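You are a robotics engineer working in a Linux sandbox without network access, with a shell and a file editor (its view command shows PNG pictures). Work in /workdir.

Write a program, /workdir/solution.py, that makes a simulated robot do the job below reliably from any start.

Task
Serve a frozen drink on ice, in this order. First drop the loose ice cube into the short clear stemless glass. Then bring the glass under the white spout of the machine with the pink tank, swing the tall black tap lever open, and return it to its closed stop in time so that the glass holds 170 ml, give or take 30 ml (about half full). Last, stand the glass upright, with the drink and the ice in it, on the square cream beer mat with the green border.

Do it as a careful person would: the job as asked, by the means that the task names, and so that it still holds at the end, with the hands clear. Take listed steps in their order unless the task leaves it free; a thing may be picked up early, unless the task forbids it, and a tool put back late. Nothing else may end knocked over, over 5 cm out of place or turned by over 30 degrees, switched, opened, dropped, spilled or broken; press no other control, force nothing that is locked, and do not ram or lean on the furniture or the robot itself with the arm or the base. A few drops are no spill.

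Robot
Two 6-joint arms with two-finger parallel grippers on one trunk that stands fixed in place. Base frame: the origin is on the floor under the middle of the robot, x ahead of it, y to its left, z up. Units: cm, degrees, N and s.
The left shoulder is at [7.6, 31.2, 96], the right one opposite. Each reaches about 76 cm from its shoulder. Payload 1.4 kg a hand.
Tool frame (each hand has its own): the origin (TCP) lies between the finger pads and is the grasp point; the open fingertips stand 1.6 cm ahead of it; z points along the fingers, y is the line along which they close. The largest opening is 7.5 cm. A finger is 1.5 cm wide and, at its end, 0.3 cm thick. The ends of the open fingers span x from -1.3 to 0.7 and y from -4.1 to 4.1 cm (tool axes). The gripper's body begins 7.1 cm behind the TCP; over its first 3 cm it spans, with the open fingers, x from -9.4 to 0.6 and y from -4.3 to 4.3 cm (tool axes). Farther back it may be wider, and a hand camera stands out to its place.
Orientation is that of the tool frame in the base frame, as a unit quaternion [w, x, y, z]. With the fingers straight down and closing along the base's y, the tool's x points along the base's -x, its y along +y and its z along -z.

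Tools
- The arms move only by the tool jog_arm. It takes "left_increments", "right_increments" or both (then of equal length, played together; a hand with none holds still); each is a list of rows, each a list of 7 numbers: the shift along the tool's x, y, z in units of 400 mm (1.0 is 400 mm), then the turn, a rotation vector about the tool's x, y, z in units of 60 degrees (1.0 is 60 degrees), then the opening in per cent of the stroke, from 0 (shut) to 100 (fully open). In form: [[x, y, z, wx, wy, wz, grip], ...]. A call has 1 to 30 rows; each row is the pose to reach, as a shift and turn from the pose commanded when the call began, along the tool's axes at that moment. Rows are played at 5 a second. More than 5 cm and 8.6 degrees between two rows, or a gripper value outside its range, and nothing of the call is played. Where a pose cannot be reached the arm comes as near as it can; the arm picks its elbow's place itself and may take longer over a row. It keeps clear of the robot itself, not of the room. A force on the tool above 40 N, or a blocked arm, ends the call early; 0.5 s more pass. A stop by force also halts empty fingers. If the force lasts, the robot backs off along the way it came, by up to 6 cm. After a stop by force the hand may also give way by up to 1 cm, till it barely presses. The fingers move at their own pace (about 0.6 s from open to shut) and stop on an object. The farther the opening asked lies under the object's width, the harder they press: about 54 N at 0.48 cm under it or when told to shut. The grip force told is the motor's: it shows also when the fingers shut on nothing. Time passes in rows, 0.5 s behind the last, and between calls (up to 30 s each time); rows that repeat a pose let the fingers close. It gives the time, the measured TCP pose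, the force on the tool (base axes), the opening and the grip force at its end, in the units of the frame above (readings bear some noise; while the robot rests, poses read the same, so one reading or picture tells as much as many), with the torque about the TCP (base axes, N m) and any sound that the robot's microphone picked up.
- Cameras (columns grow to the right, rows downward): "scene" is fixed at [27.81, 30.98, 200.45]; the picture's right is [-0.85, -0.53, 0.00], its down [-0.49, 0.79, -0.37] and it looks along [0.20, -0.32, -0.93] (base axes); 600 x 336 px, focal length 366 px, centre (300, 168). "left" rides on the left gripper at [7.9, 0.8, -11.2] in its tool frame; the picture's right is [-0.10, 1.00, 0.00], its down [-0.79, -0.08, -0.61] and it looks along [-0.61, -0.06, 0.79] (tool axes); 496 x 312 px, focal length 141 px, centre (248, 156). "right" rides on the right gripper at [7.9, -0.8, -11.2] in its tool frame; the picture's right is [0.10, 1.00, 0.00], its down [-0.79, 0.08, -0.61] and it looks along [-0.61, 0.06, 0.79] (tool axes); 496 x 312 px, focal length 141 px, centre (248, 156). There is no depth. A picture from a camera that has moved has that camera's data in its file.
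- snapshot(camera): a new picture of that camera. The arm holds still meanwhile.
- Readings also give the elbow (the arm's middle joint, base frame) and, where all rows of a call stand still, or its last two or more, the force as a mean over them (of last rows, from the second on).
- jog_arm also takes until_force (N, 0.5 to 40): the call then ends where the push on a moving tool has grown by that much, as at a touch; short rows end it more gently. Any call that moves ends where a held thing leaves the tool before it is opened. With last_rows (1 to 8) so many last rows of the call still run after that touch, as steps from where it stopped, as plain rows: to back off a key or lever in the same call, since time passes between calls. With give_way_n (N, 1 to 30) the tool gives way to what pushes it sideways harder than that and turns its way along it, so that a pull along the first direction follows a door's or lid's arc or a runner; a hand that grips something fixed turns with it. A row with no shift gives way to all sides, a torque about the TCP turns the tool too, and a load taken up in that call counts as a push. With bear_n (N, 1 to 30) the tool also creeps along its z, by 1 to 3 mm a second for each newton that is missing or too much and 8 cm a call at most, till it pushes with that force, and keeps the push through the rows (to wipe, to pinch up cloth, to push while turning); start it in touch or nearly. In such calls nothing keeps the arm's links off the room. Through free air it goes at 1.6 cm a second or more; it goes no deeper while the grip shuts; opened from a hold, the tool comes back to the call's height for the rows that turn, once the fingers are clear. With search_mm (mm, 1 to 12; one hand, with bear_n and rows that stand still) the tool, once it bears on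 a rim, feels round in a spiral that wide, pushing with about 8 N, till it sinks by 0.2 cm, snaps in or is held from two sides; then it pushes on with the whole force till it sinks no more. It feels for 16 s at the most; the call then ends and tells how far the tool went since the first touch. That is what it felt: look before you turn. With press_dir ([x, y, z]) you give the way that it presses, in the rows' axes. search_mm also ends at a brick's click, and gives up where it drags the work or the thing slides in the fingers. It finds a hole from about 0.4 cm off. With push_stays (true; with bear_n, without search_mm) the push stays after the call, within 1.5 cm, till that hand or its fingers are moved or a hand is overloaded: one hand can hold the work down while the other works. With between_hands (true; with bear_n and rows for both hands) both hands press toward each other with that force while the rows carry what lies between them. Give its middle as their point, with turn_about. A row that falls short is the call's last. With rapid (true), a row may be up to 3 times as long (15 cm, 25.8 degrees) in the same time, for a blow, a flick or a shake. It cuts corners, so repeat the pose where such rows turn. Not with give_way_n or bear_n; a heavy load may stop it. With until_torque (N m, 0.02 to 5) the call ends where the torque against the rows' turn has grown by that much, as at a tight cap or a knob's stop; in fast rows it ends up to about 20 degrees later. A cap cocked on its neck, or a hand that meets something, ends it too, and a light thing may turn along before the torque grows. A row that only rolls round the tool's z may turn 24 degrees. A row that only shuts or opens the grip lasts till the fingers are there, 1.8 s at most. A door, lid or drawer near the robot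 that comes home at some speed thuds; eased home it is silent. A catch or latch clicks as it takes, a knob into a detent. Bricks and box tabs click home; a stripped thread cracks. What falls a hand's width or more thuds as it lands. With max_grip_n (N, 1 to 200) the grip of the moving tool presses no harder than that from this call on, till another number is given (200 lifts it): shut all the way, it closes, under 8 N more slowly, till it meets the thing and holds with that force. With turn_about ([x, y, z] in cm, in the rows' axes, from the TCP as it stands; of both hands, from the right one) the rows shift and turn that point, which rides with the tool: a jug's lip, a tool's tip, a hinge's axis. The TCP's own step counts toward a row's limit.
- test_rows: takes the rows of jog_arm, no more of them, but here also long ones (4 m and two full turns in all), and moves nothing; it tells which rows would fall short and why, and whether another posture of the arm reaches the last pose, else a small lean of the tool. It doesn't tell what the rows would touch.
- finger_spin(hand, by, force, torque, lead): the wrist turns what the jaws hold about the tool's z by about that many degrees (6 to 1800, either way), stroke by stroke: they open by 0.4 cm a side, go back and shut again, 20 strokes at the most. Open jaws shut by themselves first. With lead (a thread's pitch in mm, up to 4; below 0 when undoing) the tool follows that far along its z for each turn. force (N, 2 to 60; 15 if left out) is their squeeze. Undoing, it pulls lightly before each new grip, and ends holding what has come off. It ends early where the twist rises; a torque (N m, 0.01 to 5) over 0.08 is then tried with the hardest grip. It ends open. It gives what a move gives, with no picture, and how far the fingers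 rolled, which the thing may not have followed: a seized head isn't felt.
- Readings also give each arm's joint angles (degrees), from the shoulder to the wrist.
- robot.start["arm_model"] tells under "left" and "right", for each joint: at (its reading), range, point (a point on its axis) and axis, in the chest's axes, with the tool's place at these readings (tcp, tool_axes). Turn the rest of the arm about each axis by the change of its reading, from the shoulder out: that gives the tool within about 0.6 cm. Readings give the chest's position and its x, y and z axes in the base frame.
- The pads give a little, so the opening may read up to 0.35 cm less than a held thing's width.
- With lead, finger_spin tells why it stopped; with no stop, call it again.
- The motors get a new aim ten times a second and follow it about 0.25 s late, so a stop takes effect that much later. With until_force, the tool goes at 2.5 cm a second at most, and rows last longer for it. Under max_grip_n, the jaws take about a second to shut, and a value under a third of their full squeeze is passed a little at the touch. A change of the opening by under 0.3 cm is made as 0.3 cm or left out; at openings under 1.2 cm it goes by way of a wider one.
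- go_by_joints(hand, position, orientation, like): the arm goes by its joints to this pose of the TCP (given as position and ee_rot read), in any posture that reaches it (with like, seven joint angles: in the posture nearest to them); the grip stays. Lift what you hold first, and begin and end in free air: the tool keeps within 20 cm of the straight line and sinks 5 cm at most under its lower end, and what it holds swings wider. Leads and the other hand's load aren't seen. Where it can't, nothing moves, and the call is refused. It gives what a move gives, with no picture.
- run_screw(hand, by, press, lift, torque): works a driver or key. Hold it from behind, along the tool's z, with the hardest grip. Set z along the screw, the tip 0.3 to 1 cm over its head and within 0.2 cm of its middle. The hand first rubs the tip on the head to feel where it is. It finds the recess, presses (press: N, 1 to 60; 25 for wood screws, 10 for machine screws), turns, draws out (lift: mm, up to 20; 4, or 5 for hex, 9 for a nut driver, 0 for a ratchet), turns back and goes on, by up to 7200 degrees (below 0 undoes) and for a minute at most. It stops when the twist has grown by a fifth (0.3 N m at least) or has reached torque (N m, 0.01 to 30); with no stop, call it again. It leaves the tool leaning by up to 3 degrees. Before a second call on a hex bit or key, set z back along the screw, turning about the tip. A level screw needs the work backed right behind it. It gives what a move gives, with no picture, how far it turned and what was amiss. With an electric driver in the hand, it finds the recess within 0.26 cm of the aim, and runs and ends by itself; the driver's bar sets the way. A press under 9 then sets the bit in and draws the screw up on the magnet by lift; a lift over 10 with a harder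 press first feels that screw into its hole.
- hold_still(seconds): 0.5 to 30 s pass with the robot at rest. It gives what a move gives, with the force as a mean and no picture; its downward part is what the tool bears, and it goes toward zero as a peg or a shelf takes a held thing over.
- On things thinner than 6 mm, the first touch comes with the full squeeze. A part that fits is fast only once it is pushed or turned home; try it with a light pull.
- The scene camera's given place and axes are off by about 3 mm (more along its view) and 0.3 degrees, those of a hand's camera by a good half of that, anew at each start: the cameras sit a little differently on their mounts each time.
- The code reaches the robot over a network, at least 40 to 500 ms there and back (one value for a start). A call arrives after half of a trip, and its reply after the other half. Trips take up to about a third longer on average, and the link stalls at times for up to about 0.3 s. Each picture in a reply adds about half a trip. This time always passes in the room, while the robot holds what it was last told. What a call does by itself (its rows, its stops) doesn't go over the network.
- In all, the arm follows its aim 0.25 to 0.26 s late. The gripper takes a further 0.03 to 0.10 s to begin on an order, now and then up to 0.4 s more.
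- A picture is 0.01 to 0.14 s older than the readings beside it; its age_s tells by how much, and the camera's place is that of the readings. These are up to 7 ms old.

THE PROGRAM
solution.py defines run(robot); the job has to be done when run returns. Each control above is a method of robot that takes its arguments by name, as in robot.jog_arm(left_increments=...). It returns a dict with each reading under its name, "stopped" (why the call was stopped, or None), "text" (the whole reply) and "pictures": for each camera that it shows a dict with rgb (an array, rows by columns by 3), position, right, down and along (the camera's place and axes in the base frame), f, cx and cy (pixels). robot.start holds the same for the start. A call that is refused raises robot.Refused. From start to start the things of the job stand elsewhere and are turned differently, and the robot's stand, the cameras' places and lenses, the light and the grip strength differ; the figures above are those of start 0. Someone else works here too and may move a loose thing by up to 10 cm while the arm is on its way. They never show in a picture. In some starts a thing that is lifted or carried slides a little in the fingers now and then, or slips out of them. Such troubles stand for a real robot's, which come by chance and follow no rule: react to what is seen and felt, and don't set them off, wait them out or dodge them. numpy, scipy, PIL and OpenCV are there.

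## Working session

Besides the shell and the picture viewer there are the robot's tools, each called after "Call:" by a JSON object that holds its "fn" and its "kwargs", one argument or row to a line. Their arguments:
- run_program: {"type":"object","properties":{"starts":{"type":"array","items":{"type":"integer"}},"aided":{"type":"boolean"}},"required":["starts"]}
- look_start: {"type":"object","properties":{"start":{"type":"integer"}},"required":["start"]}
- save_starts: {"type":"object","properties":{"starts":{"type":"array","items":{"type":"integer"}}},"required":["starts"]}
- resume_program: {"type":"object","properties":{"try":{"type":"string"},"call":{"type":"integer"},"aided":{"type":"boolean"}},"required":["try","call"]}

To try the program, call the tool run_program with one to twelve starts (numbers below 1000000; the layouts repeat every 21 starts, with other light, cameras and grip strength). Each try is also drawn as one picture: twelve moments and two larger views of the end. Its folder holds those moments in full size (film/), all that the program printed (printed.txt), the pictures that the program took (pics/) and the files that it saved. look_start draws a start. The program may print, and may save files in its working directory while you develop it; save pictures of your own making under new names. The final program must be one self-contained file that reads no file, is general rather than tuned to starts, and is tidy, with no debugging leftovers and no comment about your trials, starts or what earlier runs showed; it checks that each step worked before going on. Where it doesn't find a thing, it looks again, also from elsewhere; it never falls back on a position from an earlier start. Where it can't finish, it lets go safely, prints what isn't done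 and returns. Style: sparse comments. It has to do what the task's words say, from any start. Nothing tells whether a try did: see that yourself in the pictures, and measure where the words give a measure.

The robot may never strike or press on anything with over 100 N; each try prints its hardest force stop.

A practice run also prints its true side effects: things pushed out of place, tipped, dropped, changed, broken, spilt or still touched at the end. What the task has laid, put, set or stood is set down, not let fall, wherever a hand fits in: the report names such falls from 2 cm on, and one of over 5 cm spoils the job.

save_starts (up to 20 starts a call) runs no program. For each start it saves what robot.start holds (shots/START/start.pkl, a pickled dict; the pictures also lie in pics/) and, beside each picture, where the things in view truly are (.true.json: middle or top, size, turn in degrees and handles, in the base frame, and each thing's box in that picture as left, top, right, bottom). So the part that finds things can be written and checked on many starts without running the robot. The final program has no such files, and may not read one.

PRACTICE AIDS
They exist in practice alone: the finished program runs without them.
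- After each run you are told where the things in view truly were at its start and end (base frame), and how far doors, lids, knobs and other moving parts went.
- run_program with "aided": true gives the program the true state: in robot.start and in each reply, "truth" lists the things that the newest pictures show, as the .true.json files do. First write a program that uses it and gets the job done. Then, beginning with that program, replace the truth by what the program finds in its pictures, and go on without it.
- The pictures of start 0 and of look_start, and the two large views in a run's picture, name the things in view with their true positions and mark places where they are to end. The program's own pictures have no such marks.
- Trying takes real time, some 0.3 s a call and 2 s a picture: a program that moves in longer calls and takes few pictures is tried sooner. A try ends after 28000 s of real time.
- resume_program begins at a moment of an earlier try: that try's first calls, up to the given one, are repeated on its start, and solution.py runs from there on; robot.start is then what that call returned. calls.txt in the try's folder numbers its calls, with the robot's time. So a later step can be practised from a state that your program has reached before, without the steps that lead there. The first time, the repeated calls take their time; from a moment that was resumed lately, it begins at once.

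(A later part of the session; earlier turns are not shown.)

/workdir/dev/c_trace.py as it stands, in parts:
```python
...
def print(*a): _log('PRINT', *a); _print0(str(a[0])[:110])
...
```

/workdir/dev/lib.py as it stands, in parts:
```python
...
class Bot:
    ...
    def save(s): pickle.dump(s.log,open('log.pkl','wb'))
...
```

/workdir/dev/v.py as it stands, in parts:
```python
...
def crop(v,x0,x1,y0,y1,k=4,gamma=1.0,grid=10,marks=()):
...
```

Call:
{"fn": "run_program", "kwargs": {
  "starts": [189,190,191,192,193,194,195,196,197,198,199,200]
}}

```text
start 189: the program ran to its end; ended at 531 s after 265 calls; force stops 0; side effects: none; picture: runs/059_start189/film.png
truly, at the start (base frame, cm): ice cube middle [46.6, 26.1, 91.2], turned -70.0 degrees; juice glass middle [54.0, -4.7, 94.6], turned -44.0 degrees; beer mat middle [61.4, 15.0, 90.1], turned 112.0 degrees; finished riesling bottle middle [55.0, 50.0, 105.1], turned -90.0 degrees; tongs middle [55.5, 70.3, 91.5], turned 100.0 degrees; wine valve stopper middle [59.7, 38.0, 91.5], turned 90.0 degrees; frozen drink machine chill switch middle [66.3, -31.5, 109.4], turned to -20.0 degrees (shut -20.0, open 20.0); frozen drink machine stir switch middle [66.3, -16.5, 109.4], turned to -20.0 degrees (shut -20.0, open 20.0); lid middle [55.0, 50.0, 119.5], turned -90.0 degrees; wine valve stopper middle [69.7, 38.0, 91.5], turned 90.0 degrees; cutlery cabinet top drawer middle [65.4, 77.5, 74.4], slid to 0.0 (shut 0.0, open 38.0); cup cabinet top drawer middle [63.5, -60.0, 69.2], slid to 0.0 (shut 0.0, open 38.0); frozen drink tap middle [59.2, -24.0, 126.5], turned to -0.0 degrees (shut 0.0, open 35.0)
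truly, at the end (base frame, cm): juice glass middle [61.2, 15.2, 94.8], turned -28.0 degrees; beer mat middle [61.4, 15.0, 90.1], turned 112.0 degrees; finished riesling bottle middle [55.0, 50.0, 105.1], turned -90.0 degrees; lid middle [55.0, 50.0, 119.5], turned -90.0 degrees; frozen drink tap middle [59.2, -24.0, 126.5], turned to -0.0 degrees (shut 0.0, open 35.0); frozen drink machine chill switch middle [66.3, -31.5, 109.4], turned to -20.0 degrees (shut -20.0, open 20.0); wine valve stopper middle [59.7, 38.0, 91.5], turned 90.0 degrees; frozen drink machine stir switch middle [66.3, -16.5, 109.4], turned to -20.0 degrees (shut -20.0, open 20.0); wine dispenser red wine button middle [67.3, -50.5, 113.8], slid to -0.0 (shut 0.0, open 0.3); wine valve stopper middle [69.7, 38.0, 91.5], turned 90.0 degrees
truly, parts that move: frozen drink machine chill switch turns from -20 (shut) to 20 (open) degrees: -20 at the start, -20 to -20 on the way, -20 at the end; frozen drink machine stir switch turns from -20 (shut) to 20 (open) degrees: -20 at the start, -20 to -20 on the way, -20 at the end; cutlery cabinet top drawer slides from 0 (shut) to 380 (open) mm: 0 at the start, 0 to 0 on the way, 0 at the end; cup cabinet top drawer slides from 0 (shut) to 380 (open) mm: 0 at the start, 0 to 0 on the way, 0 at the end; frozen drink tap turns from 0 (shut) to 35 (open) degrees: -0 at the start, -0 to 31 on the way, -0 at the end; wine dispenser red wine button slides from 0 (shut) to 3 (open) mm: -0 at the start, -0 to -0 on the way, -0 at the end; soda carbonator head slides from 0 (shut) to 40 (open) mm: 1.2 at the start, 1.2 to 1.2 on the way, 1.2 at the end; wine vacuum pump head slides from 0 (shut) to 40 (open) mm: 0.2 at the start, 0.2 to 0.2 on the way, 0.2 at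 the end
Setback: the ice cube is not where it was
Setback: the glass slips
Setback: the left arm stopped in row 7 (left hand): the held thing left the tool; the commanded pose is now the measured one
Served about 168 ml on ice.

start 190: the program ran to its end; ended at 366 s after 222 calls; force stops 0; side effects: none; picture: runs/059_start190/film.png
truly, at the start (base frame, cm): ice cube middle [64.6, 20.6, 91.2], turned -109.0 degrees; juice glass middle [69.3, -12.5, 94.6], turned -59.0 degrees; beer mat middle [60.4, 3.4, 90.1], turned -115.0 degrees; finished riesling bottle middle [55.0, 40.0, 105.1], turned -90.0 degrees; wine valve stopper middle [62.1, 28.0, 91.5], turned 90.0 degrees; wine valve stopper middle [72.1, 28.0, 91.5], turned 90.0 degrees; tongs middle [55.5, 60.3, 91.5], turned 100.0 degrees; frozen drink machine stir switch middle [66.3, -26.5, 109.4], turned to -20.0 degrees (shut -20.0, open 20.0); lid middle [55.0, 40.0, 119.5], turned -90.0 degrees; frozen drink tap middle [59.2, -34.0, 126.5], turned to -0.0 degrees (shut 0.0, open 35.0); mixer cabinet left door middle [48.9, 23.7, 47.0], turned to 0.0 degrees (shut 0.0, open 100.0); mixer cabinet right door middle [48.9, -18.7, 47.0], turned to 0.0 degrees (shut 0.0, open 100.0)
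truly, at the end (base frame, cm): juice glass middle [61.4, 4.0, 94.8], turned -40.0 degrees; beer mat middle [60.6, 3.5, 90.1], turned -115.0 degrees; lid middle [55.0, 40.0, 119.5], turned -90.0 degrees; finished riesling bottle middle [55.0, 40.0, 105.1], turned -90.0 degrees; frozen drink tap middle [59.2, -34.0, 126.5], turned to -0.0 degrees (shut 0.0, open 35.0); frozen drink machine stir switch middle [66.3, -26.5, 109.4], turned to -20.0 degrees (shut -20.0, open 20.0); wine valve stopper middle [62.1, 28.0, 91.5], turned 90.0 degrees; tongs middle [55.5, 60.3, 91.5], turned 100.0 degrees; wine valve stopper middle [72.1, 28.0, 91.5], turned 90.0 degrees; wine dispenser red wine button middle [67.3, -60.5, 113.8], slid to -0.0 (shut 0.0, open 0.3)
truly, parts that move: frozen drink machine stir switch turns from -20 (shut) to 20 (open) degrees: -20 at the start, -20 to -20 on the way, -20 at the end; frozen drink tap turns from 0 (shut) to 35 (open) degrees: -0 at the start, -0 to 27.5 on the way, -0 at the end; mixer cabinet left door turns from 0 (shut) to 100 (open) degrees: 0 at the start, 0 to 0 on the way, 0 at the end; mixer cabinet right door turns from 0 (shut) to 100 (open) degrees: 0 at the start, 0 to 0 on the way, 0 at the end; wine dispenser red wine button slides from 0 (shut) to 3 (open) mm: -0 at the start, -0 to -0 on the way, -0 at the end; frozen drink machine chill switch turns from -20 (shut) to 20 (open) degrees: -20 at the start, -20 to -20 on the way, -20 at the end; soda carbonator head slides from 0 (shut) to 40 (open) mm: 1.2 at the start, 1.2 to 1.2 on the way, 1.2 at the end; wine vacuum pump head slides from 0 (shut) to 40 (open) mm: 0.2 at the start, 0.2 to 0.2 on the way, 0.2 at the end
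Served about 168 ml on ice.

start 191: the program ran to its end; ended at 334 s after 204 calls; force stops 0; side effects: none; picture: runs/059_start191/film.png
truly, at the start (base frame, cm): ice cube middle [50.9, 15.0, 91.2], turned 158.0 degrees; juice glass middle [49.6, -3.6, 94.6], turned -113.0 degrees; beer mat middle [60.9, 14.2, 90.1], turned 58.0 degrees; wine valve stopper middle [48.4, 33.0, 91.5], turned 90.0 degrees; finished riesling bottle middle [55.0, 45.0, 105.1], turned -90.0 degrees; frozen drink machine stir switch middle [66.3, -21.5, 109.4], turned to -20.0 degrees (shut -20.0, open 20.0); lid middle [55.0, 45.0, 119.5], turned -90.0 degrees; tongs middle [55.5, 65.3, 91.5], turned 100.0 degrees; mixer cabinet left door middle [48.9, 28.7, 47.0], turned to 0.0 degrees (shut 0.0, open 100.0); frozen drink tap middle [59.2, -29.0, 126.5], turned to -0.0 degrees (shut 0.0, open 35.0)
truly, at the end (base frame, cm): juice glass middle [60.8, 14.3, 94.8], turned -100.0 degrees; beer mat middle [60.9, 14.2, 90.1], turned 58.0 degrees; wine valve stopper middle [48.4, 33.0, 91.5], turned 90.0 degrees; lid middle [55.0, 45.0, 119.5], turned -90.0 degrees; finished riesling bottle middle [55.0, 45.0, 105.1], turned -90.0 degrees; frozen drink tap middle [59.2, -29.0, 126.5], turned to -0.0 degrees (shut 0.0, open 35.0); wine valve stopper middle [58.4, 33.0, 91.5], turned 90.0 degrees; frozen drink machine chill switch middle [66.3, -36.5, 109.4], turned to -20.0 degrees (shut -20.0, open 20.0); frozen drink machine stir switch middle [66.3, -21.5, 109.4], turned to -20.0 degrees (shut -20.0, open 20.0); wine dispenser red wine button middle [67.3, -55.5, 113.8], slid to -0.0 (shut 0.0, open 0.3); glass froster frost button middle [74.4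, 41.0, 115.2], slid to -0.0 (shut 0.0, open 0.3)
truly, parts that move: frozen drink machine stir switch turns from -20 (shut) to 20 (open) degrees: -20 at the start, -20 to -20 on the way, -20 at the end; mixer cabinet left door turns from 0 (shut) to 100 (open) degrees: 0 at the start, 0 to 0 on the way, 0 at the end; frozen drink tap turns from 0 (shut) to 35 (open) degrees: -0 at the start, -0 to 29.9 on the way, -0 at the end; glass froster frost button slides from 0 (shut) to 3 (open) mm: -0 at the start, -0 to -0 on the way, -0 at the end; soda carbonator head slides from 0 (shut) to 40 (open) mm: 1.2 at the start, 1.2 to 1.2 on the way, 1.2 at the end; frozen drink machine chill switch turns from -20 (shut) to 20 (open) degrees: -20 at the start, -20 to -20 on the way, -20 at the end; wine dispenser red wine button slides from 0 (shut) to 3 (open) mm: -0 at the start, -0 to -0 on the way, -0 at the end; wine dispenser size dial turns from 0 (shut) to 120 (open) degrees: 60 at the start, 60 to 60 on the way, 60 at the end
Served about 155 ml on ice.

start 192: the program ran to its end; ended at 296 s after 194 calls; force stops 0; side effects: none; picture: runs/059_start192/film.png
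truly, at the start (base frame, cm): ice cube middle [48.5, 15.5, 91.2], turned -65.0 degrees; juice glass middle [49.6, 3.8, 94.6], turned 86.0 degrees; beer mat middle [64.8, 1.0, 90.1], turned 44.0 degrees; wine valve stopper middle [56.0, 37.4, 91.5], turned 90.0 degrees; wine valve stopper middle [66.0, 37.4, 91.5], turned 90.0 degrees; finished riesling bottle middle [55.0, 55.0, 105.1], turned -90.0 degrees; frozen drink machine stir switch middle [66.3, -11.5, 109.4], turned to -20.0 degrees (shut -20.0, open 20.0); cup cabinet top drawer middle [63.5, -55.0, 69.2], slid to 0.0 (shut 0.0, open 38.0); lid middle [55.0, 55.0, 119.5], turned -90.0 degrees; mixer cabinet left door middle [48.9, 38.7, 47.0], turned to 0.0 degrees (shut 0.0, open 100.0); frozen drink tap middle [59.2, -19.0, 126.5], turned to -0.0 degrees (shut 0.0, open 35.0)
truly, at the end (base frame, cm): juice glass middle [65.7, 1.3, 94.8], turned 76.0 degrees; beer mat middle [65.0, 1.1, 90.1], turned 44.0 degrees; wine valve stopper middle [56.0, 37.4, 91.5], turned 90.0 degrees; lid middle [55.0, 55.0, 119.5], turned -90.0 degrees; finished riesling bottle middle [55.0, 55.0, 105.1], turned -90.0 degrees; frozen drink tap middle [59.2, -19.0, 126.5], turned to -0.0 degrees (shut 0.0, open 35.0); wine dispenser red wine button middle [67.3, -45.5, 113.8], slid to -0.0 (shut 0.0, open 0.3); wine valve stopper middle [66.0, 37.4, 91.5], turned 90.0 degrees; frozen drink machine stir switch middle [66.3, -11.5, 109.4], turned to -20.0 degrees (shut -20.0, open 20.0); wine dispenser size dial middle [66.2, -62.0, 118.5], turned to 60.0 degrees (shut 0.0, open 120.0)
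truly, parts that move: frozen drink machine stir switch turns from -20 (shut) to 20 (open) degrees: -20 at the start, -20 to -20 on the way, -20 at the end; cup cabinet top drawer slides from 0 (shut) to 380 (open) mm: 0 at the start, 0 to 0 on the way, 0 at the end; mixer cabinet left door turns from 0 (shut) to 100 (open) degrees: 0 at the start, 0 to 0 on the way, 0 at the end; frozen drink tap turns from 0 (shut) to 35 (open) degrees: -0 at the start, -0 to 31.9 on the way, -0 at the end; frozen drink machine chill switch turns from -20 (shut) to 20 (open) degrees: -20 at the start, -20 to -20 on the way, -20 at the end; wine dispenser red wine button slides from 0 (shut) to 3 (open) mm: -0 at the start, -0 to -0 on the way, -0 at the end; wine dispenser size dial turns from 0 (shut) to 120 (open) degrees: 60 at the start, 60 to 60 on the way, 60 at the end; soda carbonator head slides from 0 (shut) to 40 (open) mm: 1.2 at the start, 1.2 to 1.2 on the way, 1.2 at the end
Served about 170 ml on ice.

start 193: the program ran to its end; ended at 405 s after 196 calls; force stops 0; side effects: none; picture: runs/059_start193/film.png
truly, at the start (base frame, cm): ice cube middle [62.6, 27.1, 91.2], turned 142.0 degrees; juice glass middle [55.1, 15.5, 94.6], turned -145.0 degrees; beer mat middle [69.4, 18.1, 90.1], turned 105.0 degrees; wine valve stopper middle [60.1, 43.0, 91.5], turned 90.0 degrees; finished riesling bottle middle [55.0, 55.0, 105.1], turned -90.0 degrees; wine valve stopper middle [70.1, 43.0, 91.5], turned 90.0 degrees; cup cabinet top drawer middle [63.5, -55.0, 69.2], slid to 0.0 (shut 0.0, open 38.0); mixer cabinet left door middle [48.9, 38.7, 47.0], turned to 0.0 degrees (shut 0.0, open 100.0); frozen drink tap middle [59.2,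 -19.0, 126.5], turned to -0.0 degrees (shut 0.0, open 35.0)
truly, at the end (base frame, cm): juice glass middle [69.4, 17.8, 94.8], turned -135.0 degrees; beer mat middle [69.7, 18.1, 90.1], turned 105.0 degrees; finished riesling bottle middle [55.0, 55.0, 105.1], turned -90.0 degrees; frozen drink machine chill switch middle [66.3, -26.5, 109.4], turned to -20.0 degrees (shut -20.0, open 20.0); frozen drink tap middle [59.2, -19.0, 126.5], turned to -0.0 degrees (shut 0.0, open 35.0); wine valve stopper middle [60.1, 43.0, 91.5], turned 90.0 degrees; wine dispenser red wine button middle [67.3, -45.5, 113.8], slid to -0.0 (shut 0.0, open 0.3); frozen drink machine stir switch middle [66.3, -11.5, 109.4], turned to -20.0 degrees (shut -20.0, open 20.0); wine valve stopper middle [70.1, 43.0, 91.5], turned 90.0 degrees
truly, parts that move: cup cabinet top drawer slides from 0 (shut) to 380 (open) mm: 0 at the start, 0 to 0 on the way, 0 at the end; mixer cabinet left door turns from 0 (shut) to 100 (open) degrees: 0 at the start, 0 to 0 on the way, 0 at the end; frozen drink tap turns from 0 (shut) to 35 (open) degrees: -0 at the start, -0 to 31.1 on the way, -0 at the end; frozen drink machine chill switch turns from -20 (shut) to 20 (open) degrees: -20 at the start, -20 to -20 on the way, -20 at the end; frozen drink machine stir switch turns from -20 (shut) to 20 (open) degrees: -20 at the start, -20 to -20 on the way, -20 at the end; wine dispenser red wine button slides from 0 (shut) to 3 (open) mm: -0 at the start, -0 to -0 on the way, -0 at the end; wine dispenser size dial turns from 0 (shut) to 120 (open) degrees: 60 at the start, 60 to 60 on the way, 60 at the end; glass froster frost button slides from 0 (shut) to 3 (open) mm: -0 at the start, -0 to -0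 on the way, -0 at the end
Served about 165 ml on ice.

start 194: the program ran to its end; ended at 880 s after 581 calls; force stops 0; side effects: juice glass tipped; spilled 169 ml or g; something was spilt; picture: runs/059_start194/film.png
truly, at the start (base frame, cm): ice cube middle [62.7, 31.4, 91.2], turned -81.0 degrees; juice glass middle [65.2, -4.3, 94.6], turned 149.0 degrees; beer mat middle [57.5, 22.4, 90.1], turned -73.0 degrees; wine valve stopper middle [56.0, 41.1, 91.5], turned 90.0 degrees; finished riesling bottle middle [55.0, 50.0, 105.1], turned -90.0 degrees; wine valve stopper middle [66.0, 41.1, 91.5], turned 90.0 degrees; frozen drink machine stir switch middle [66.3, -16.5, 109.4], turned to -20.0 degrees (shut -20.0, open 20.0); lid middle [55.0, 50.0, 119.5], turned -90.0 degrees; tongs middle [55.5, 70.3, 91.5], turned 100.0 degrees; cup cabinet top drawer middle [63.5, -60.0, 69.2], slid to 0.0 (shut 0.0, open 38.0); frozen drink tap middle [59.2, -24.0, 126.5], turned to -0.0 degrees (shut 0.0, open 35.0); mixer cabinet left door middle [48.9, 33.7, 47.0], turned to 0.0 degrees (shut 0.0, open 100.0)
truly, at the end (base frame, cm): juice glass middle [59.7, -2.9, 93.7], turned -163.0 degrees; beer mat middle [57.5, 22.4, 90.1], turned -73.0 degrees; lid middle [55.0, 50.0, 119.5], turned -90.0 degrees; finished riesling bottle middle [55.0, 50.0, 105.1], turned -90.0 degrees; wine valve stopper middle [56.0, 41.1, 91.5], turned 90.0 degrees; frozen drink tap middle [59.2, -24.0, 126.5], turned to -0.0 degrees (shut 0.0, open 35.0); frozen drink machine stir switch middle [66.3, -16.5, 109.4], turned to -20.0 degrees (shut -20.0, open 20.0); wine valve stopper middle [66.0, 41.1, 91.5], turned 90.0 degrees; tongs middle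 [55.5, 70.3, 91.5], turned 100.0 degrees
truly, parts that move: frozen drink machine stir switch turns from -20 (shut) to 20 (open) degrees: -20 at the start, -20 to -20 on the way, -20 at the end; cup cabinet top drawer slides from 0 (shut) to 380 (open) mm: 0 at the start, 0 to 0 on the way, 0 at the end; frozen drink tap turns from 0 (shut) to 35 (open) degrees: -0 at the start, -0 to 34.8 on the way, -0 at the end; mixer cabinet left door turns from 0 (shut) to 100 (open) degrees: 0 at the start, 0 to 0 on the way, 0 at the end; frozen drink machine chill switch turns from -20 (shut) to 20 (open) degrees: -20 at the start, -20 to -20 on the way, -20 at the end; wine dispenser red wine button slides from 0 (shut) to 3 (open) mm: -0 at the start, -0 to -0 on the way, -0 at the end; soda carbonator head slides from 0 (shut) to 40 (open) mm: 1.2 at the start, 1.2 to 1.2 on the way, 1.2 at the end; wine vacuum pump head slides from 0 (shut) to 40 (open) mm: 0.2 at the start, 0.2 to 0.2 on the way, 0.2 at the end
Setback: the right arm stopped in row 7 (right hand): the held thing left the tool; the commanded pose is now the measured one
Setback: the glass is not where it was
Setback: the glass is not where it was
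Setback: the glass is not where it was
Setback: the glass is not where it was
Setback: the glass is not where it was
Setback: the glass is not where it was
Setback: the glass is not where it was
Setback: the glass is not where it was
Setback: the glass is not where it was
Setback: the glass is not where it was
Setback: the glass is not where it was
Not done: stand the glass on the mat

start 195: the program ran to its end; ended at 345 s after 209 calls; force stops 0; side effects: none; picture: runs/059_start195/film.png
truly, at the start (base frame, cm): ice cube middle [54.1, 10.6, 91.2], turned 45.0 degrees; juice glass middle [54.8, 3.1, 94.6], turned -91.0 degrees; beer mat middle [67.7, 10.6, 90.1], turned -89.0 degrees; wine valve stopper middle [56.0, 28.4, 91.5], turned 90.0 degrees; finished riesling bottle middle [55.0, 45.0, 105.1], turned -90.0 degrees; wine valve stopper middle [66.0, 28.4, 91.5], turned 90.0 degrees; frozen drink machine stir switch middle [66.3, -21.5, 109.4], turned to -20.0 degrees (shut -20.0, open 20.0); lid middle [55.0, 45.0, 119.5], turned -90.0 degrees; tongs middle [55.5, 65.3, 91.5], turned 100.0 degrees; mixer cabinet left door middle [48.9, 28.7, 47.0], turned to 0.0 degrees (shut 0.0, open 100.0); frozen drink tap middle [59.2, -29.0, 126.5], turned to -0.0 degrees (shut 0.0, open 35.0)
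truly, at the end (base frame, cm): juice glass middle [67.9, 9.9, 94.8], turned -77.0 degrees; beer mat middle [67.7, 10.6, 90.1], turned -89.0 degrees; lid middle [55.0, 45.0, 119.5], turned -90.0 degrees; finished riesling bottle middle [55.0, 45.0, 105.1], turned -90.0 degrees; wine valve stopper middle [56.0, 28.4, 91.5], turned 90.0 degrees; frozen drink tap middle [59.2, -29.0, 126.5], turned to -0.0 degrees (shut 0.0, open 35.0); frozen drink machine chill switch middle [66.3, -36.5, 109.4], turned to -20.0 degrees (shut -20.0, open 20.0); frozen drink machine stir switch middle [66.3, -21.5, 109.4], turned to -20.0 degrees (shut -20.0, open 20.0); wine valve stopper middle [66.0, 28.4, 91.5], turned 90.0 degrees; wine dispenser red wine button middle [67.3, -55.5, 113.8], slid to -0.0 (shut 0.0, open 0.3)
truly, parts that move: frozen drink machine stir switch turns from -20 (shut) to 20 (open) degrees: -20 at the start, -20 to -20 on the way, -20 at the end; mixer cabinet left door turns from 0 (shut) to 100 (open) degrees: 0 at the start, 0 to 0 on the way, 0 at the end; frozen drink tap turns from 0 (shut) to 35 (open) degrees: -0 at the start, -0 to 35 on the way, -0 at the end; frozen drink machine chill switch turns from -20 (shut) to 20 (open) degrees: -20 at the start, -20 to -20 on the way, -20 at the end; wine dispenser red wine button slides from 0 (shut) to 3 (open) mm: -0 at the start, -0 to -0 on the way, -0 at the end; soda carbonator head slides from 0 (shut) to 40 (open) mm: 1.2 at the start, 1.2 to 1.2 on the way, 1.2 at the end; glass froster frost button slides from 0 (shut) to 3 (open) mm: -0 at the start, -0 to -0 on the way, -0 at the end; wine vacuum pump head slides from 0 (shut) to 40 (open) mm: 0.2 at the start, 0.2 to 0.2 on the way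, 0.2 at the end
Served about 171 ml on ice.

start 196: the program ran to its end; ended at 371 s after 228 calls; force stops 0; side effects: none; picture: runs/059_start196/film.png
truly, at the start (base frame, cm): ice cube middle [50.5, 21.2, 91.2], turned 78.0 degrees; juice glass middle [54.3, 1.6, 94.6], turned 22.0 degrees; beer mat middle [67.4, 18.1, 90.1], turned 177.0 degrees; wine valve stopper middle [57.4, 38.0, 91.5], turned 90.0 degrees; finished riesling bottle middle [55.0, 50.0, 105.1], turned -90.0 degrees; frozen drink machine chill switch middle [66.3, -31.5, 109.4], turned to -20.0 degrees (shut -20.0, open 20.0); frozen drink machine stir switch middle [66.3, -16.5, 109.4], turned to -20.0 degrees (shut -20.0, open 20.0); lid middle [55.0, 50.0, 119.5], turned -90.0 degrees; tongs middle [55.5, 70.3, 91.5], turned 100.0 degrees; wine dispenser red wine button middle [67.3, -50.5, 113.8], slid to -0.0 (shut 0.0, open 0.3); cup cabinet top drawer middle [63.5, -60.0, 69.2], slid to 0.0 (shut 0.0, open 38.0); frozen drink tap middle [59.2, -24.0, 126.5], turned to -0.0 degrees (shut 0.0, open 35.0); mixer cabinet left door middle [48.9, 33.7, 47.0], turned to 0.0 degrees (shut 0.0, open 100.0)
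truly, at the end (base frame, cm): juice glass middle [67.6, 18.0, 94.8], turned 34.0 degrees; beer mat middle [67.6, 18.1, 90.1], turned 177.0 degrees; wine valve stopper middle [47.4, 38.0, 91.5], turned 90.0 degrees; finished riesling bottle middle [55.0, 50.0, 105.1], turned -90.0 degrees; lid middle [55.0, 50.0, 119.5], turned -90.0 degrees; wine valve stopper middle [57.4, 38.0, 91.5], turned 90.0 degrees; frozen drink tap middle [59.2, -24.0, 126.5], turned to -0.0 degrees (shut 0.0, open 35.0); frozen drink machine chill switch middle [66.3, -31.5, 109.4], turned to -20.0 degrees (shut -20.0, open 20.0); frozen drink machine stir switch middle [66.3, -16.5, 109.4], turned to -20.0 degrees (shut -20.0, open 20.0); wine dispenser red wine button middle [67.3, -50.5, 113.8], slid to -0.0 (shut 0.0, open 0.3); glass froster frost button middle [73.4, 46.0, 115.2], slid to -0.0 (shut 0.0, open 0.3); tongs middle [55.5, 70.3, 91.5], turned 100.0 degrees
truly, parts that move: frozen drink machine chill switch turns from -20 (shut) to 20 (open) degrees: -20 at the start, -20 to -20 on the way, -20 at the end; frozen drink machine stir switch turns from -20 (shut) to 20 (open) degrees: -20 at the start, -20 to -20 on the way, -20 at the end; wine dispenser red wine button slides from 0 (shut) to 3 (open) mm: -0 at the start, -0 to -0 on the way, -0 at the end; cup cabinet top drawer slides from 0 (shut) to 380 (open) mm: 0 at the start, 0 to 0 on the way, 0 at the end; frozen drink tap turns from 0 (shut) to 35 (open) degrees: -0 at the start, -0 to 32.6 on the way, -0 at the end; mixer cabinet left door turns from 0 (shut) to 100 (open) degrees: 0 at the start, 0 to 0 on the way, 0 at the end; soda carbonator head slides from 0 (shut) to 40 (open) mm: 1.2 at the start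, 1.2 to 1.2 on the way, 1.2 at the end; glass froster frost button slides from 0 (shut) to 3 (open) mm: -0 at the start, -0 to -0 on the way, -0 at the end
Setback: the glass slips
Setback: the glass slips
Served about 179 ml on ice.

start 197: the program ran to its end; ended at 365 s after 245 calls; force stops 0; side effects: none; picture: runs/059_start197/film.png
truly, at the start (base frame, cm): ice cube middle [49.0, 20.9, 91.2], turned 5.0 degrees; juice glass middle [58.0, -1.2, 94.6], turned 45.0 degrees; beer mat middle [59.1, 22.7, 90.1], turned 14.0 degrees; wine valve stopper middle [62.6, 38.0, 91.5], turned 90.0 degrees; finished riesling bottle middle [55.0, 50.0, 105.1], turned -90.0 degrees; frozen drink machine chill switch middle [66.3, -31.5, 109.4], turned to -20.0 degrees (shut -20.0, open 20.0); frozen drink machine stir switch middle [66.3, -16.5, 109.4], turned to -20.0 degrees (shut -20.0, open 20.0); lid middle [55.0, 50.0, 119.5], turned -90.0 degrees; tongs middle [55.5, 70.3, 91.5], turned 100.0 degrees; mixer cabinet left door middle [48.9, 33.7, 47.0], turned to 0.0 degrees (shut 0.0, open 100.0); cup cabinet top drawer middle [63.5, -60.0, 69.2], slid to 0.0 (shut 0.0, open 38.0); frozen drink tap middle [59.2, -24.0, 126.5], turned to -0.0 degrees (shut 0.0, open 35.0)
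truly, at the end (base frame, cm): juice glass middle [59.0, 22.5, 94.8], turned 75.0 degrees; beer mat middle [58.8, 22.4, 90.1], turned 14.0 degrees; wine valve stopper middle [52.6, 38.0, 91.5], turned 90.0 degrees; lid middle [55.0, 50.0, 119.5], turned -90.0 degrees; finished riesling bottle middle [55.0, 50.0, 105.1], turned -90.0 degrees; frozen drink tap middle [59.2, -24.0, 126.5], turned to -0.0 degrees (shut 0.0, open 35.0); frozen drink machine chill switch middle [66.3, -31.5, 109.4], turned to -20.0 degrees (shut -20.0, open 20.0); wine valve stopper middle [62.6, 38.0, 91.5], turned 90.0 degrees; frozen drink machine stir switch middle [66.3, -16.5, 109.4], turned to -20.0 degrees (shut -20.0, open 20.0); wine dispenser red wine button middle [67.3, -50.5, 113.8], slid to -0.0 (shut 0.0, open 0.3); glass froster frost button middle [78.6, 46.0, 115.2], slid to -0.0 (shut 0.0, open 0.3)
truly, parts that move: frozen drink machine chill switch turns from -20 (shut) to 20 (open) degrees: -20 at the start, -20 to -20 on the way, -20 at the end; frozen drink machine stir switch turns from -20 (shut) to 20 (open) degrees: -20 at the start, -20 to -20 on the way, -20 at the end; mixer cabinet left door turns from 0 (shut) to 100 (open) degrees: 0 at the start, 0 to 0 on the way, 0 at the end; cup cabinet top drawer slides from 0 (shut) to 380 (open) mm: 0 at the start, 0 to 0 on the way, 0 at the end; frozen drink tap turns from 0 (shut) to 35 (open) degrees: -0 at the start, -0 to 29.7 on the way, -0 at the end; wine dispenser red wine button slides from 0 (shut) to 3 (open) mm: -0 at the start, -0 to -0 on the way, -0 at the end; soda carbonator head slides from 0 (shut) to 40 (open) mm: 1.2 at the start, 1.2 to 1.2 on the way, 1.2 at the end; glass froster frost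 button slides from 0 (shut) to 3 (open) mm: -0 at the start, -0 to -0 on the way, -0 at the end
Setback: the left arm stopped in row 11 (left hand): the held thing left the tool; the commanded pose is now the measured one
Served about 168 ml on ice.

start 198: the program ran to its end; ended at 287 s after 178 calls; force stops 0; side effects: none; picture: runs/059_start198/film.png
truly, at the start (base frame, cm): ice cube middle [57.7, 38.3, 91.2], turned -94.0 degrees; juice glass middle [56.2, 0.1, 94.6], turned -133.0 degrees; beer mat middle [57.7, 13.9, 90.1], turned -36.0 degrees; wine valve stopper middle [56.0, 46.7, 91.5], turned 90.0 degrees; finished riesling bottle middle [55.0, 55.0, 105.1], turned -90.0 degrees; tongs middle [55.5, 75.3, 91.5], turned 100.0 degrees; wine valve stopper middle [66.0, 46.7, 91.5], turned 90.0 degrees; lid middle [55.0, 55.0, 119.5], turned -90.0 degrees; cup cabinet top drawer middle [63.5, -55.0, 69.2], slid to 0.0 (shut 0.0, open 38.0); frozen drink tap middle [59.2, -19.0, 126.5], turned to -0.0 degrees (shut 0.0, open 35.0)
truly, at the end (base frame, cm): juice glass middle [58.6, 14.7, 94.8], turned -123.0 degrees; beer mat middle [57.9, 14.1, 90.1], turned -36.0 degrees; finished riesling bottle middle [55.0, 55.0, 105.1], turned -90.0 degrees; lid middle [55.0, 55.0, 119.5], turned -90.0 degrees; wine valve stopper middle [56.0, 46.7, 91.5], turned 90.0 degrees; frozen drink tap middle [59.2, -19.0, 126.5], turned to -0.0 degrees (shut 0.0, open 35.0); wine dispenser red wine button middle [67.3, -45.5, 113.8], slid to -0.0 (shut 0.0, open 0.3); wine valve stopper middle [66.0, 46.7, 91.5], turned 90.0 degrees; wine dispenser size dial middle [66.2, -62.0, 118.5], turned to 60.0 degrees (shut 0.0, open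 120.0)
truly, parts that move: cup cabinet top drawer slides from 0 (shut) to 380 (open) mm: 0 at the start, 0 to 0 on the way, 0 at the end; frozen drink tap turns from 0 (shut) to 35 (open) degrees: -0 at the start, -0 to 30.8 on the way, -0 at the end; frozen drink machine chill switch turns from -20 (shut) to 20 (open) degrees: -20 at the start, -20 to -20 on the way, -20 at the end; frozen drink machine stir switch turns from -20 (shut) to 20 (open) degrees: -20 at the start, -20 to -20 on the way, -20 at the end; wine dispenser red wine button slides from 0 (shut) to 3 (open) mm: -0 at the start, -0 to -0 on the way, -0 at the end; wine dispenser size dial turns from 0 (shut) to 120 (open) degrees: 60 at the start, 60 to 60 on the way, 60 at the end; soda carbonator head slides from 0 (shut) to 40 (open) mm: 1.2 at the start, 1.2 to 1.2 on the way, 1.2 at the end; glass froster frost button slides from 0 (shut) to 3 (open) mm: -0 at the start, -0 to -0 on the way, -0 at the end
Served about 166 ml on ice.

start 199: the program ran to its end; ended at 364 s after 210 calls; force stops 0; side effects: none; picture: runs/059_start199/film.png
truly, at the start (base frame, cm): ice cube middle [50.0, 19.0, 91.2], turned 53.0 degrees; juice glass middle [52.8, 7.8, 94.6], turned -113.0 degrees; beer mat middle [69.0, 25.8, 90.1], turned -60.0 degrees; wine valve stopper middle [49.6, 43.0, 91.5], turned 90.0 degrees; wine valve stopper middle [59.6, 43.0, 91.5], turned 90.0 degrees; finished riesling bottle middle [55.0, 55.0, 105.1], turned -90.0 degrees; frozen drink machine chill switch middle [66.3, -26.5, 109.4], turned to -20.0 degrees (shut -20.0, open 20.0); frozen drink machine stir switch middle [66.3, -11.5, 109.4], turned to -20.0 degrees (shut -20.0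, open 20.0); cup cabinet top drawer middle [63.5, -55.0, 69.2], slid to 0.0 (shut 0.0, open 38.0); wine dispenser red wine button middle [67.3, -45.5, 113.8], slid to -0.0 (shut 0.0, open 0.3); lid middle [55.0, 55.0, 119.5], turned -90.0 degrees; mixer cabinet left door middle [48.9, 38.7, 47.0], turned to 0.0 degrees (shut 0.0, open 100.0); frozen drink tap middle [59.2, -19.0, 126.5], turned to -0.0 degrees (shut 0.0, open 35.0)
truly, at the end (base frame, cm): juice glass middle [68.7, 25.4, 94.8], turned -92.0 degrees; beer mat middle [69.1, 25.8, 90.1], turned -60.0 degrees; wine valve stopper middle [49.6, 43.0, 91.5], turned 90.0 degrees; lid middle [55.0, 55.0, 119.5], turned -90.0 degrees; finished riesling bottle middle [55.0, 55.0, 105.1], turned -90.0 degrees; frozen drink machine chill switch middle [66.3, -26.5, 109.4], turned to -20.0 degrees (shut -20.0, open 20.0); frozen drink tap middle [59.2, -19.0, 126.5], turned to -0.0 degrees (shut 0.0, open 35.0); wine valve stopper middle [59.6, 43.0, 91.5], turned 90.0 degrees; wine dispenser red wine button middle [67.3, -45.5, 113.8], slid to -0.0 (shut 0.0, open 0.3); frozen drink machine stir switch middle [66.3, -11.5, 109.4], turned to -20.0 degrees (shut -20.0, open 20.0); glass froster frost button middle [75.6, 51.0, 115.2], slid to -0.0 (shut 0.0, open 0.3)
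truly, parts that move: frozen drink machine chill switch turns from -20 (shut) to 20 (open) degrees: -20 at the start, -20 to -20 on the way, -20 at the end; frozen drink machine stir switch turns from -20 (shut) to 20 (open) degrees: -20 at the start, -20 to -20 on the way, -20 at the end; cup cabinet top drawer slides from 0 (shut) to 380 (open) mm: 0 at the start, 0 to 0 on the way, 0 at the end; wine dispenser red wine button slides from 0 (shut) to 3 (open) mm: -0 at the start, -0 to -0 on the way, -0 at the end; mixer cabinet left door turns from 0 (shut) to 100 (open) degrees: 0 at the start, 0 to 0 on the way, 0 at the end; frozen drink tap turns from 0 (shut) to 35 (open) degrees: -0 at the start, -0 to 30 on the way, -0 at the end; wine dispenser size dial turns from 0 (shut) to 120 (open) degrees: 60 at the start, 60 to 60 on the way, 60 at the end; soda carbonator head slides from 0 (shut) to 40 (open) mm: 1.2 at the start, 1.2 to 1.2 on the way, 1.2 at the end
Served about 156 ml on ice.

start 200: the program ran to its end; ended at 665 s after 336 calls; force stops 0; side effects: none; picture: runs/059_start200/film.png
truly, at the start (base frame, cm): ice cube middle [52.1, 19.2, 91.2], turned 132.0 degrees; juice glass middle [53.7, -5.8, 94.6], turned -101.0 degrees; beer mat middle [60.8, 13.9, 90.1], turned 79.0 degrees; wine valve stopper middle [50.9, 38.0, 91.5], turned 90.0 degrees; wine valve stopper middle [60.9, 38.0, 91.5], turned 90.0 degrees; finished riesling bottle middle [55.0, 50.0, 105.1], turned -90.0 degrees; frozen drink machine stir switch middle [66.3, -16.5, 109.4], turned to -20.0 degrees (shut -20.0, open 20.0); lid middle [55.0, 50.0, 119.5], turned -90.0 degrees; mixer cabinet left door middle [48.9, 33.7, 47.0], turned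 to 0.0 degrees (shut 0.0, open 100.0); tongs middle [55.5, 70.3, 91.5], turned 100.0 degrees; cup cabinet top drawer middle [63.5, -60.0, 69.2], slid to 0.0 (shut 0.0, open 38.0); frozen drink tap middle [59.2, -24.0, 126.5], turned to -0.0 degrees (shut 0.0, open 35.0)
truly, at the end (base frame, cm): juice glass middle [60.3, 13.3, 94.8], turned -32.0 degrees; beer mat middle [60.9, 13.9, 90.1], turned 79.0 degrees; lid middle [55.0, 50.0, 119.5], turned -90.0 degrees; finished riesling bottle middle [55.0, 50.0, 105.1], turned -90.0 degrees; frozen drink tap middle [59.2, -24.0, 126.5], turned to -0.0 degrees (shut 0.0, open 35.0); frozen drink machine chill switch middle [66.3, -31.5, 109.4], turned to -20.0 degrees (shut -20.0, open 20.0); wine valve stopper middle [60.9, 38.0, 91.5], turned 90.0 degrees; frozen drink machine stir switch middle [66.3, -16.5, 109.4], turned to -20.0 degrees (shut -20.0, open 20.0); wine dispenser red wine button middle [67.3, -50.5, 113.8], slid to -0.0 (shut 0.0, open 0.3); glass froster frost button middle [76.9, 46.0, 115.2], slid to -0.0 (shut 0.0, open 0.3)
truly, parts that move: frozen drink machine stir switch turns from -20 (shut) to 20 (open) degrees: -20 at the start, -20 to -20 on the way, -20 at the end; mixer cabinet left door turns from 0 (shut) to 100 (open) degrees: 0 at the start, 0 to 0 on the way, 0 at the end; cup cabinet top drawer slides from 0 (shut) to 380 (open) mm: 0 at the start, 0 to 0 on the way, 0 at the end; frozen drink tap turns from 0 (shut) to 35 (open) degrees: -0 at the start, -0 to 34.1 on the way, -0 at the end; glass froster frost button slides from 0 (shut) to 3 (open) mm: -0 at the start, -0 to -0 on the way, -0 at the end; frozen drink machine chill switch turns from -20 (shut) to 20 (open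) degrees: -20 at the start, -20 to -20 on the way, -20 at the end; wine dispenser red wine button slides from 0 (shut) to 3 (open) mm: -0 at the start, -0 to -0 on the way, -0 at the end; soda carbonator head slides from 0 (shut) to 40 (open) mm: 1.2 at the start, 1.2 to 1.2 on the way, 1.2 at the end
Setback: the right arm stopped in row 9 (right hand): the held thing left the tool; the commanded pose is now the measured one
Setback: the right arm stopped in row 9 (right hand): the held thing left the tool; the commanded pose is now the measured one
Setback: the right arm stopped in row 8 (right hand): the held thing left the tool; the commanded pose is now the measured one
Setback: the left arm stopped in row 11 (left hand): the held thing left the tool; the commanded pose is now the measured one
Setback: the left arm stopped in row 10 (left hand): the held thing left the tool; the commanded pose is now the measured one
Served about 161 ml on ice.
```

```bash
cd /workdir && cmp solution.py dev/final_4.py && echo same; ls runs | tail -20; ls runs/059_start194; cat runs/059_start194/printed.txt; cat runs/059_start194/calls.txt | tail -40
```

```text
same
058_start180
058_start181
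058_start182
058_start183
058_start185
058_start186
058_start187
058_start188
059_start189
059_start190
059_start191
059_start192
059_start193
059_start194
059_start195
059_start196
059_start197
059_start198
059_start199
059_start200
calls.txt
film
film.png
pics
printed.txt
solution.py
Setback: the right arm stopped in row 7 (right hand): the held thing left the tool; the commanded pose is now the measured one
Setback: the glass is not where it was
Setback: the glass is not where it was
Setback: the glass is not where it was
Setback: the glass is not where it was
Setback: the glass is not where it was
Setback: the glass is not where it was
Setback: the glass is not where it was
Setback: the glass is not where it was
Setback: the glass is not where it was
Setback: the glass is not where it was
Setback: the glass is not where it was
Not done: stand the glass on the mat
542 824.0 s hold_still
543 824.1 s snapshot
544 826.6 s jog_arm
545 828.4 s jog_arm
546 829.5 s hold_still
547 829.6 s snapshot
548 832.5 s jog_arm
549 833.5 s hold_still
550 833.6 s snapshot
551 837.8 s jog_arm
552 838.8 s hold_still
553 838.9 s snapshot
554 841.7 s jog_arm
555 842.8 s hold_still
556 842.9 s snapshot
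557 846.7 s jog_arm
558 848.4 s jog_arm
559 849.5 s hold_still
560 849.6 s snapshot
561 852.4 s jog_arm
562 853.5 s hold_still
563 853.6 s snapshot
564 857.7 s jog_arm
565 858.8 s hold_still
566 858.8 s snapshot
567 861.7 s jog_arm
568 862.8 s hold_still
569 862.9 s snapshot
570 866.6 s jog_arm
571 866.7 s snapshot
572 868.8 s jog_arm
573 869.9 s hold_still
574 870.0 s snapshot
575 872.3 s jog_arm
576 873.4 s hold_still
577 873.5 s snapshot
578 876.4 s jog_arm
579 877.5 s hold_still
580 877.6 s snapshot
581 880.2 s jog_arm
```

View /workdir/runs/059_start194/film.png

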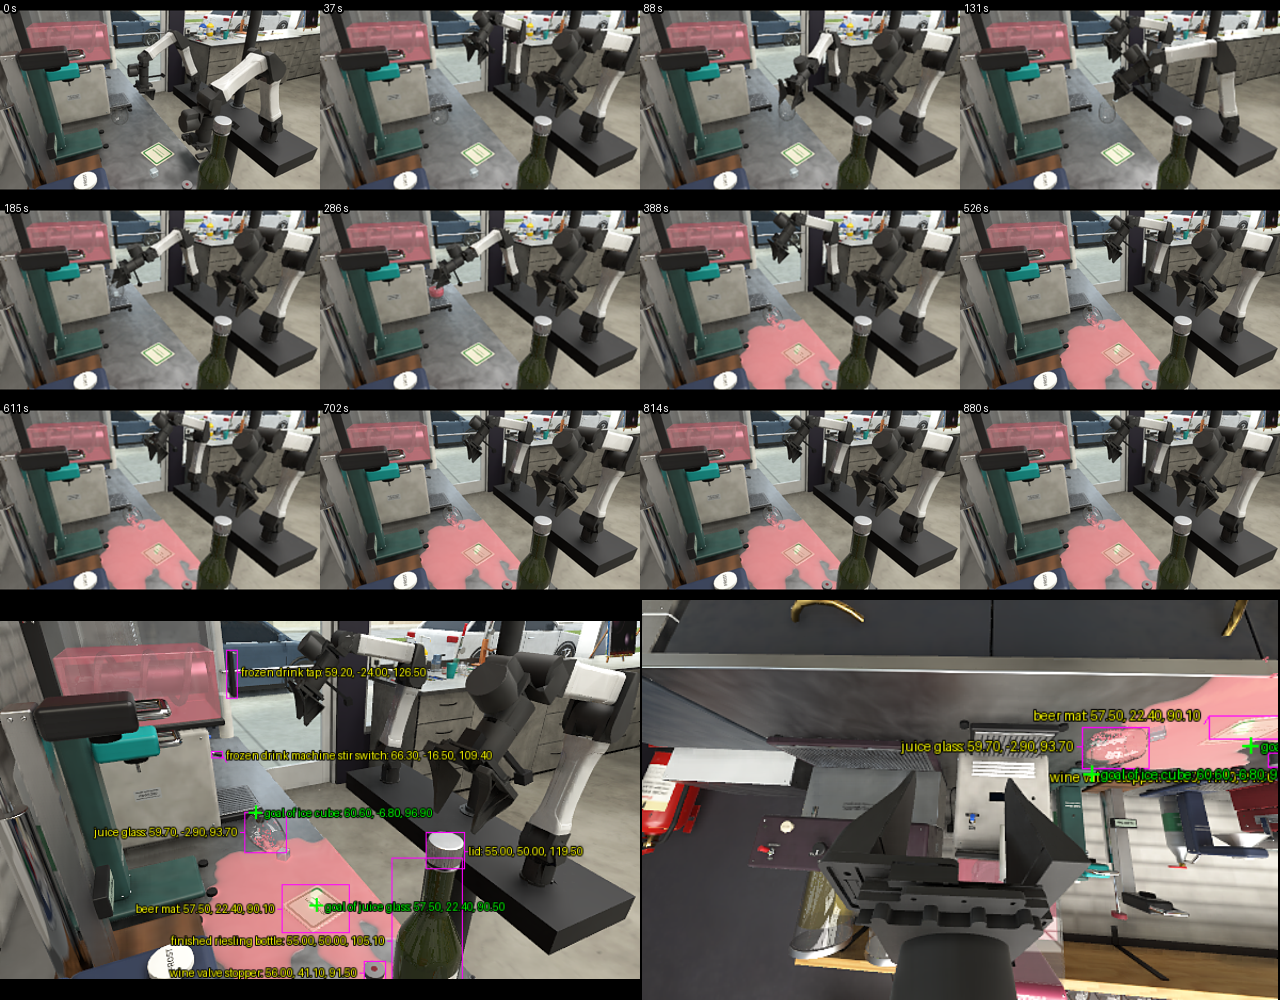

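```bash
cd /workdir && cat > dev/sheet59.py <<'E'
import glob,os
from PIL import Image, ImageDraw
ds=sorted(glob.glob('runs/059_start*'))
W,H=360,360
S=Image.new('RGB',(W*4,H*3))
for i,d in enumerate(ds):
    p=sorted(glob.glob(d+'/pics/*.png'))[-1]
    im=Image.open(p).convert('RGB')
    print(d,p,im.size)
    im=im.crop((188,10,308,130)).resize((W,H),Image.LANCZOS)
    ImageDraw.Draw(im).text((4,4),d[-3:]+' '+os.path.basename(p),fill=(255,0,0))
    S.paste(im,((i%4)*W,(i//4)*H))
S.save('dev/sheet59.png')
E
python3 dev/sheet59.py; for d in runs/059_start*; do echo == $d; cat $d/printed.txt | cut -c1-170 | uniq -c; done
```

```text
runs/059_start189 runs/059_start189/pics/308_left.png (496, 312)
runs/059_start190 runs/059_start190/pics/258_right.png (496, 312)
runs/059_start191 runs/059_start191/pics/237_left.png (496, 312)
runs/059_start192 runs/059_start192/pics/226_right.png (496, 312)
runs/059_start193 runs/059_start193/pics/233_left.png (496, 312)
runs/059_start194 runs/059_start194/pics/630_left.png (496, 312)
runs/059_start195 runs/059_start195/pics/243_left.png (496, 312)
runs/059_start196 runs/059_start196/pics/265_left.png (496, 312)
runs/059_start197 runs/059_start197/pics/281_left.png (496, 312)
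runs/059_start198 runs/059_start198/pics/208_right.png (496, 312)
runs/059_start199 runs/059_start199/pics/245_left.png (496, 312)
runs/059_start200 runs/059_start200/pics/383_left.png (496, 312)
== runs/059_start189
      1 Setback: the ice cube is not where it was
      1 Setback: the glass slips
      1 Setback: the left arm stopped in row 7 (left hand): the held thing left the tool; the commanded pose is now the measured one
      1 Served about 168 ml on ice.
== runs/059_start190
      1 Served about 168 ml on ice.
== runs/059_start191
      1 Served about 155 ml on ice.
== runs/059_start192
      1 Served about 170 ml on ice.
== runs/059_start193
      1 Served about 165 ml on ice.
== runs/059_start194
      1 Setback: the right arm stopped in row 7 (right hand): the held thing left the tool; the commanded pose is now the measured one
     11 Setback: the glass is not where it was
      1 Not done: stand the glass on the mat
== runs/059_start195
      1 Served about 171 ml on ice.
== runs/059_start196
      2 Setback: the glass slips
      1 Served about 179 ml on ice.
== runs/059_start197
      1 Setback: the left arm stopped in row 11 (left hand): the held thing left the tool; the commanded pose is now the measured one
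      1 Served about 168 ml on ice.
== runs/059_start198
      1 Served about 166 ml on ice.
== runs/059_start199
      1 Served about 156 ml on ice.
== runs/059_start200
      2 Setback: the right arm stopped in row 9 (right hand): the held thing left the tool; the commanded pose is now the measured one
      1 Setback: the right arm stopped in row 8 (right hand): the held thing left the tool; the commanded pose is now the measured one
      1 Setback: the left arm stopped in row 11 (left hand): the held thing left the tool; the commanded pose is now the measured one
      1 Setback: the left arm stopped in row 10 (left hand): the held thing left the tool; the commanded pose is now the measured one
      1 Served about 161 ml on ice.
```

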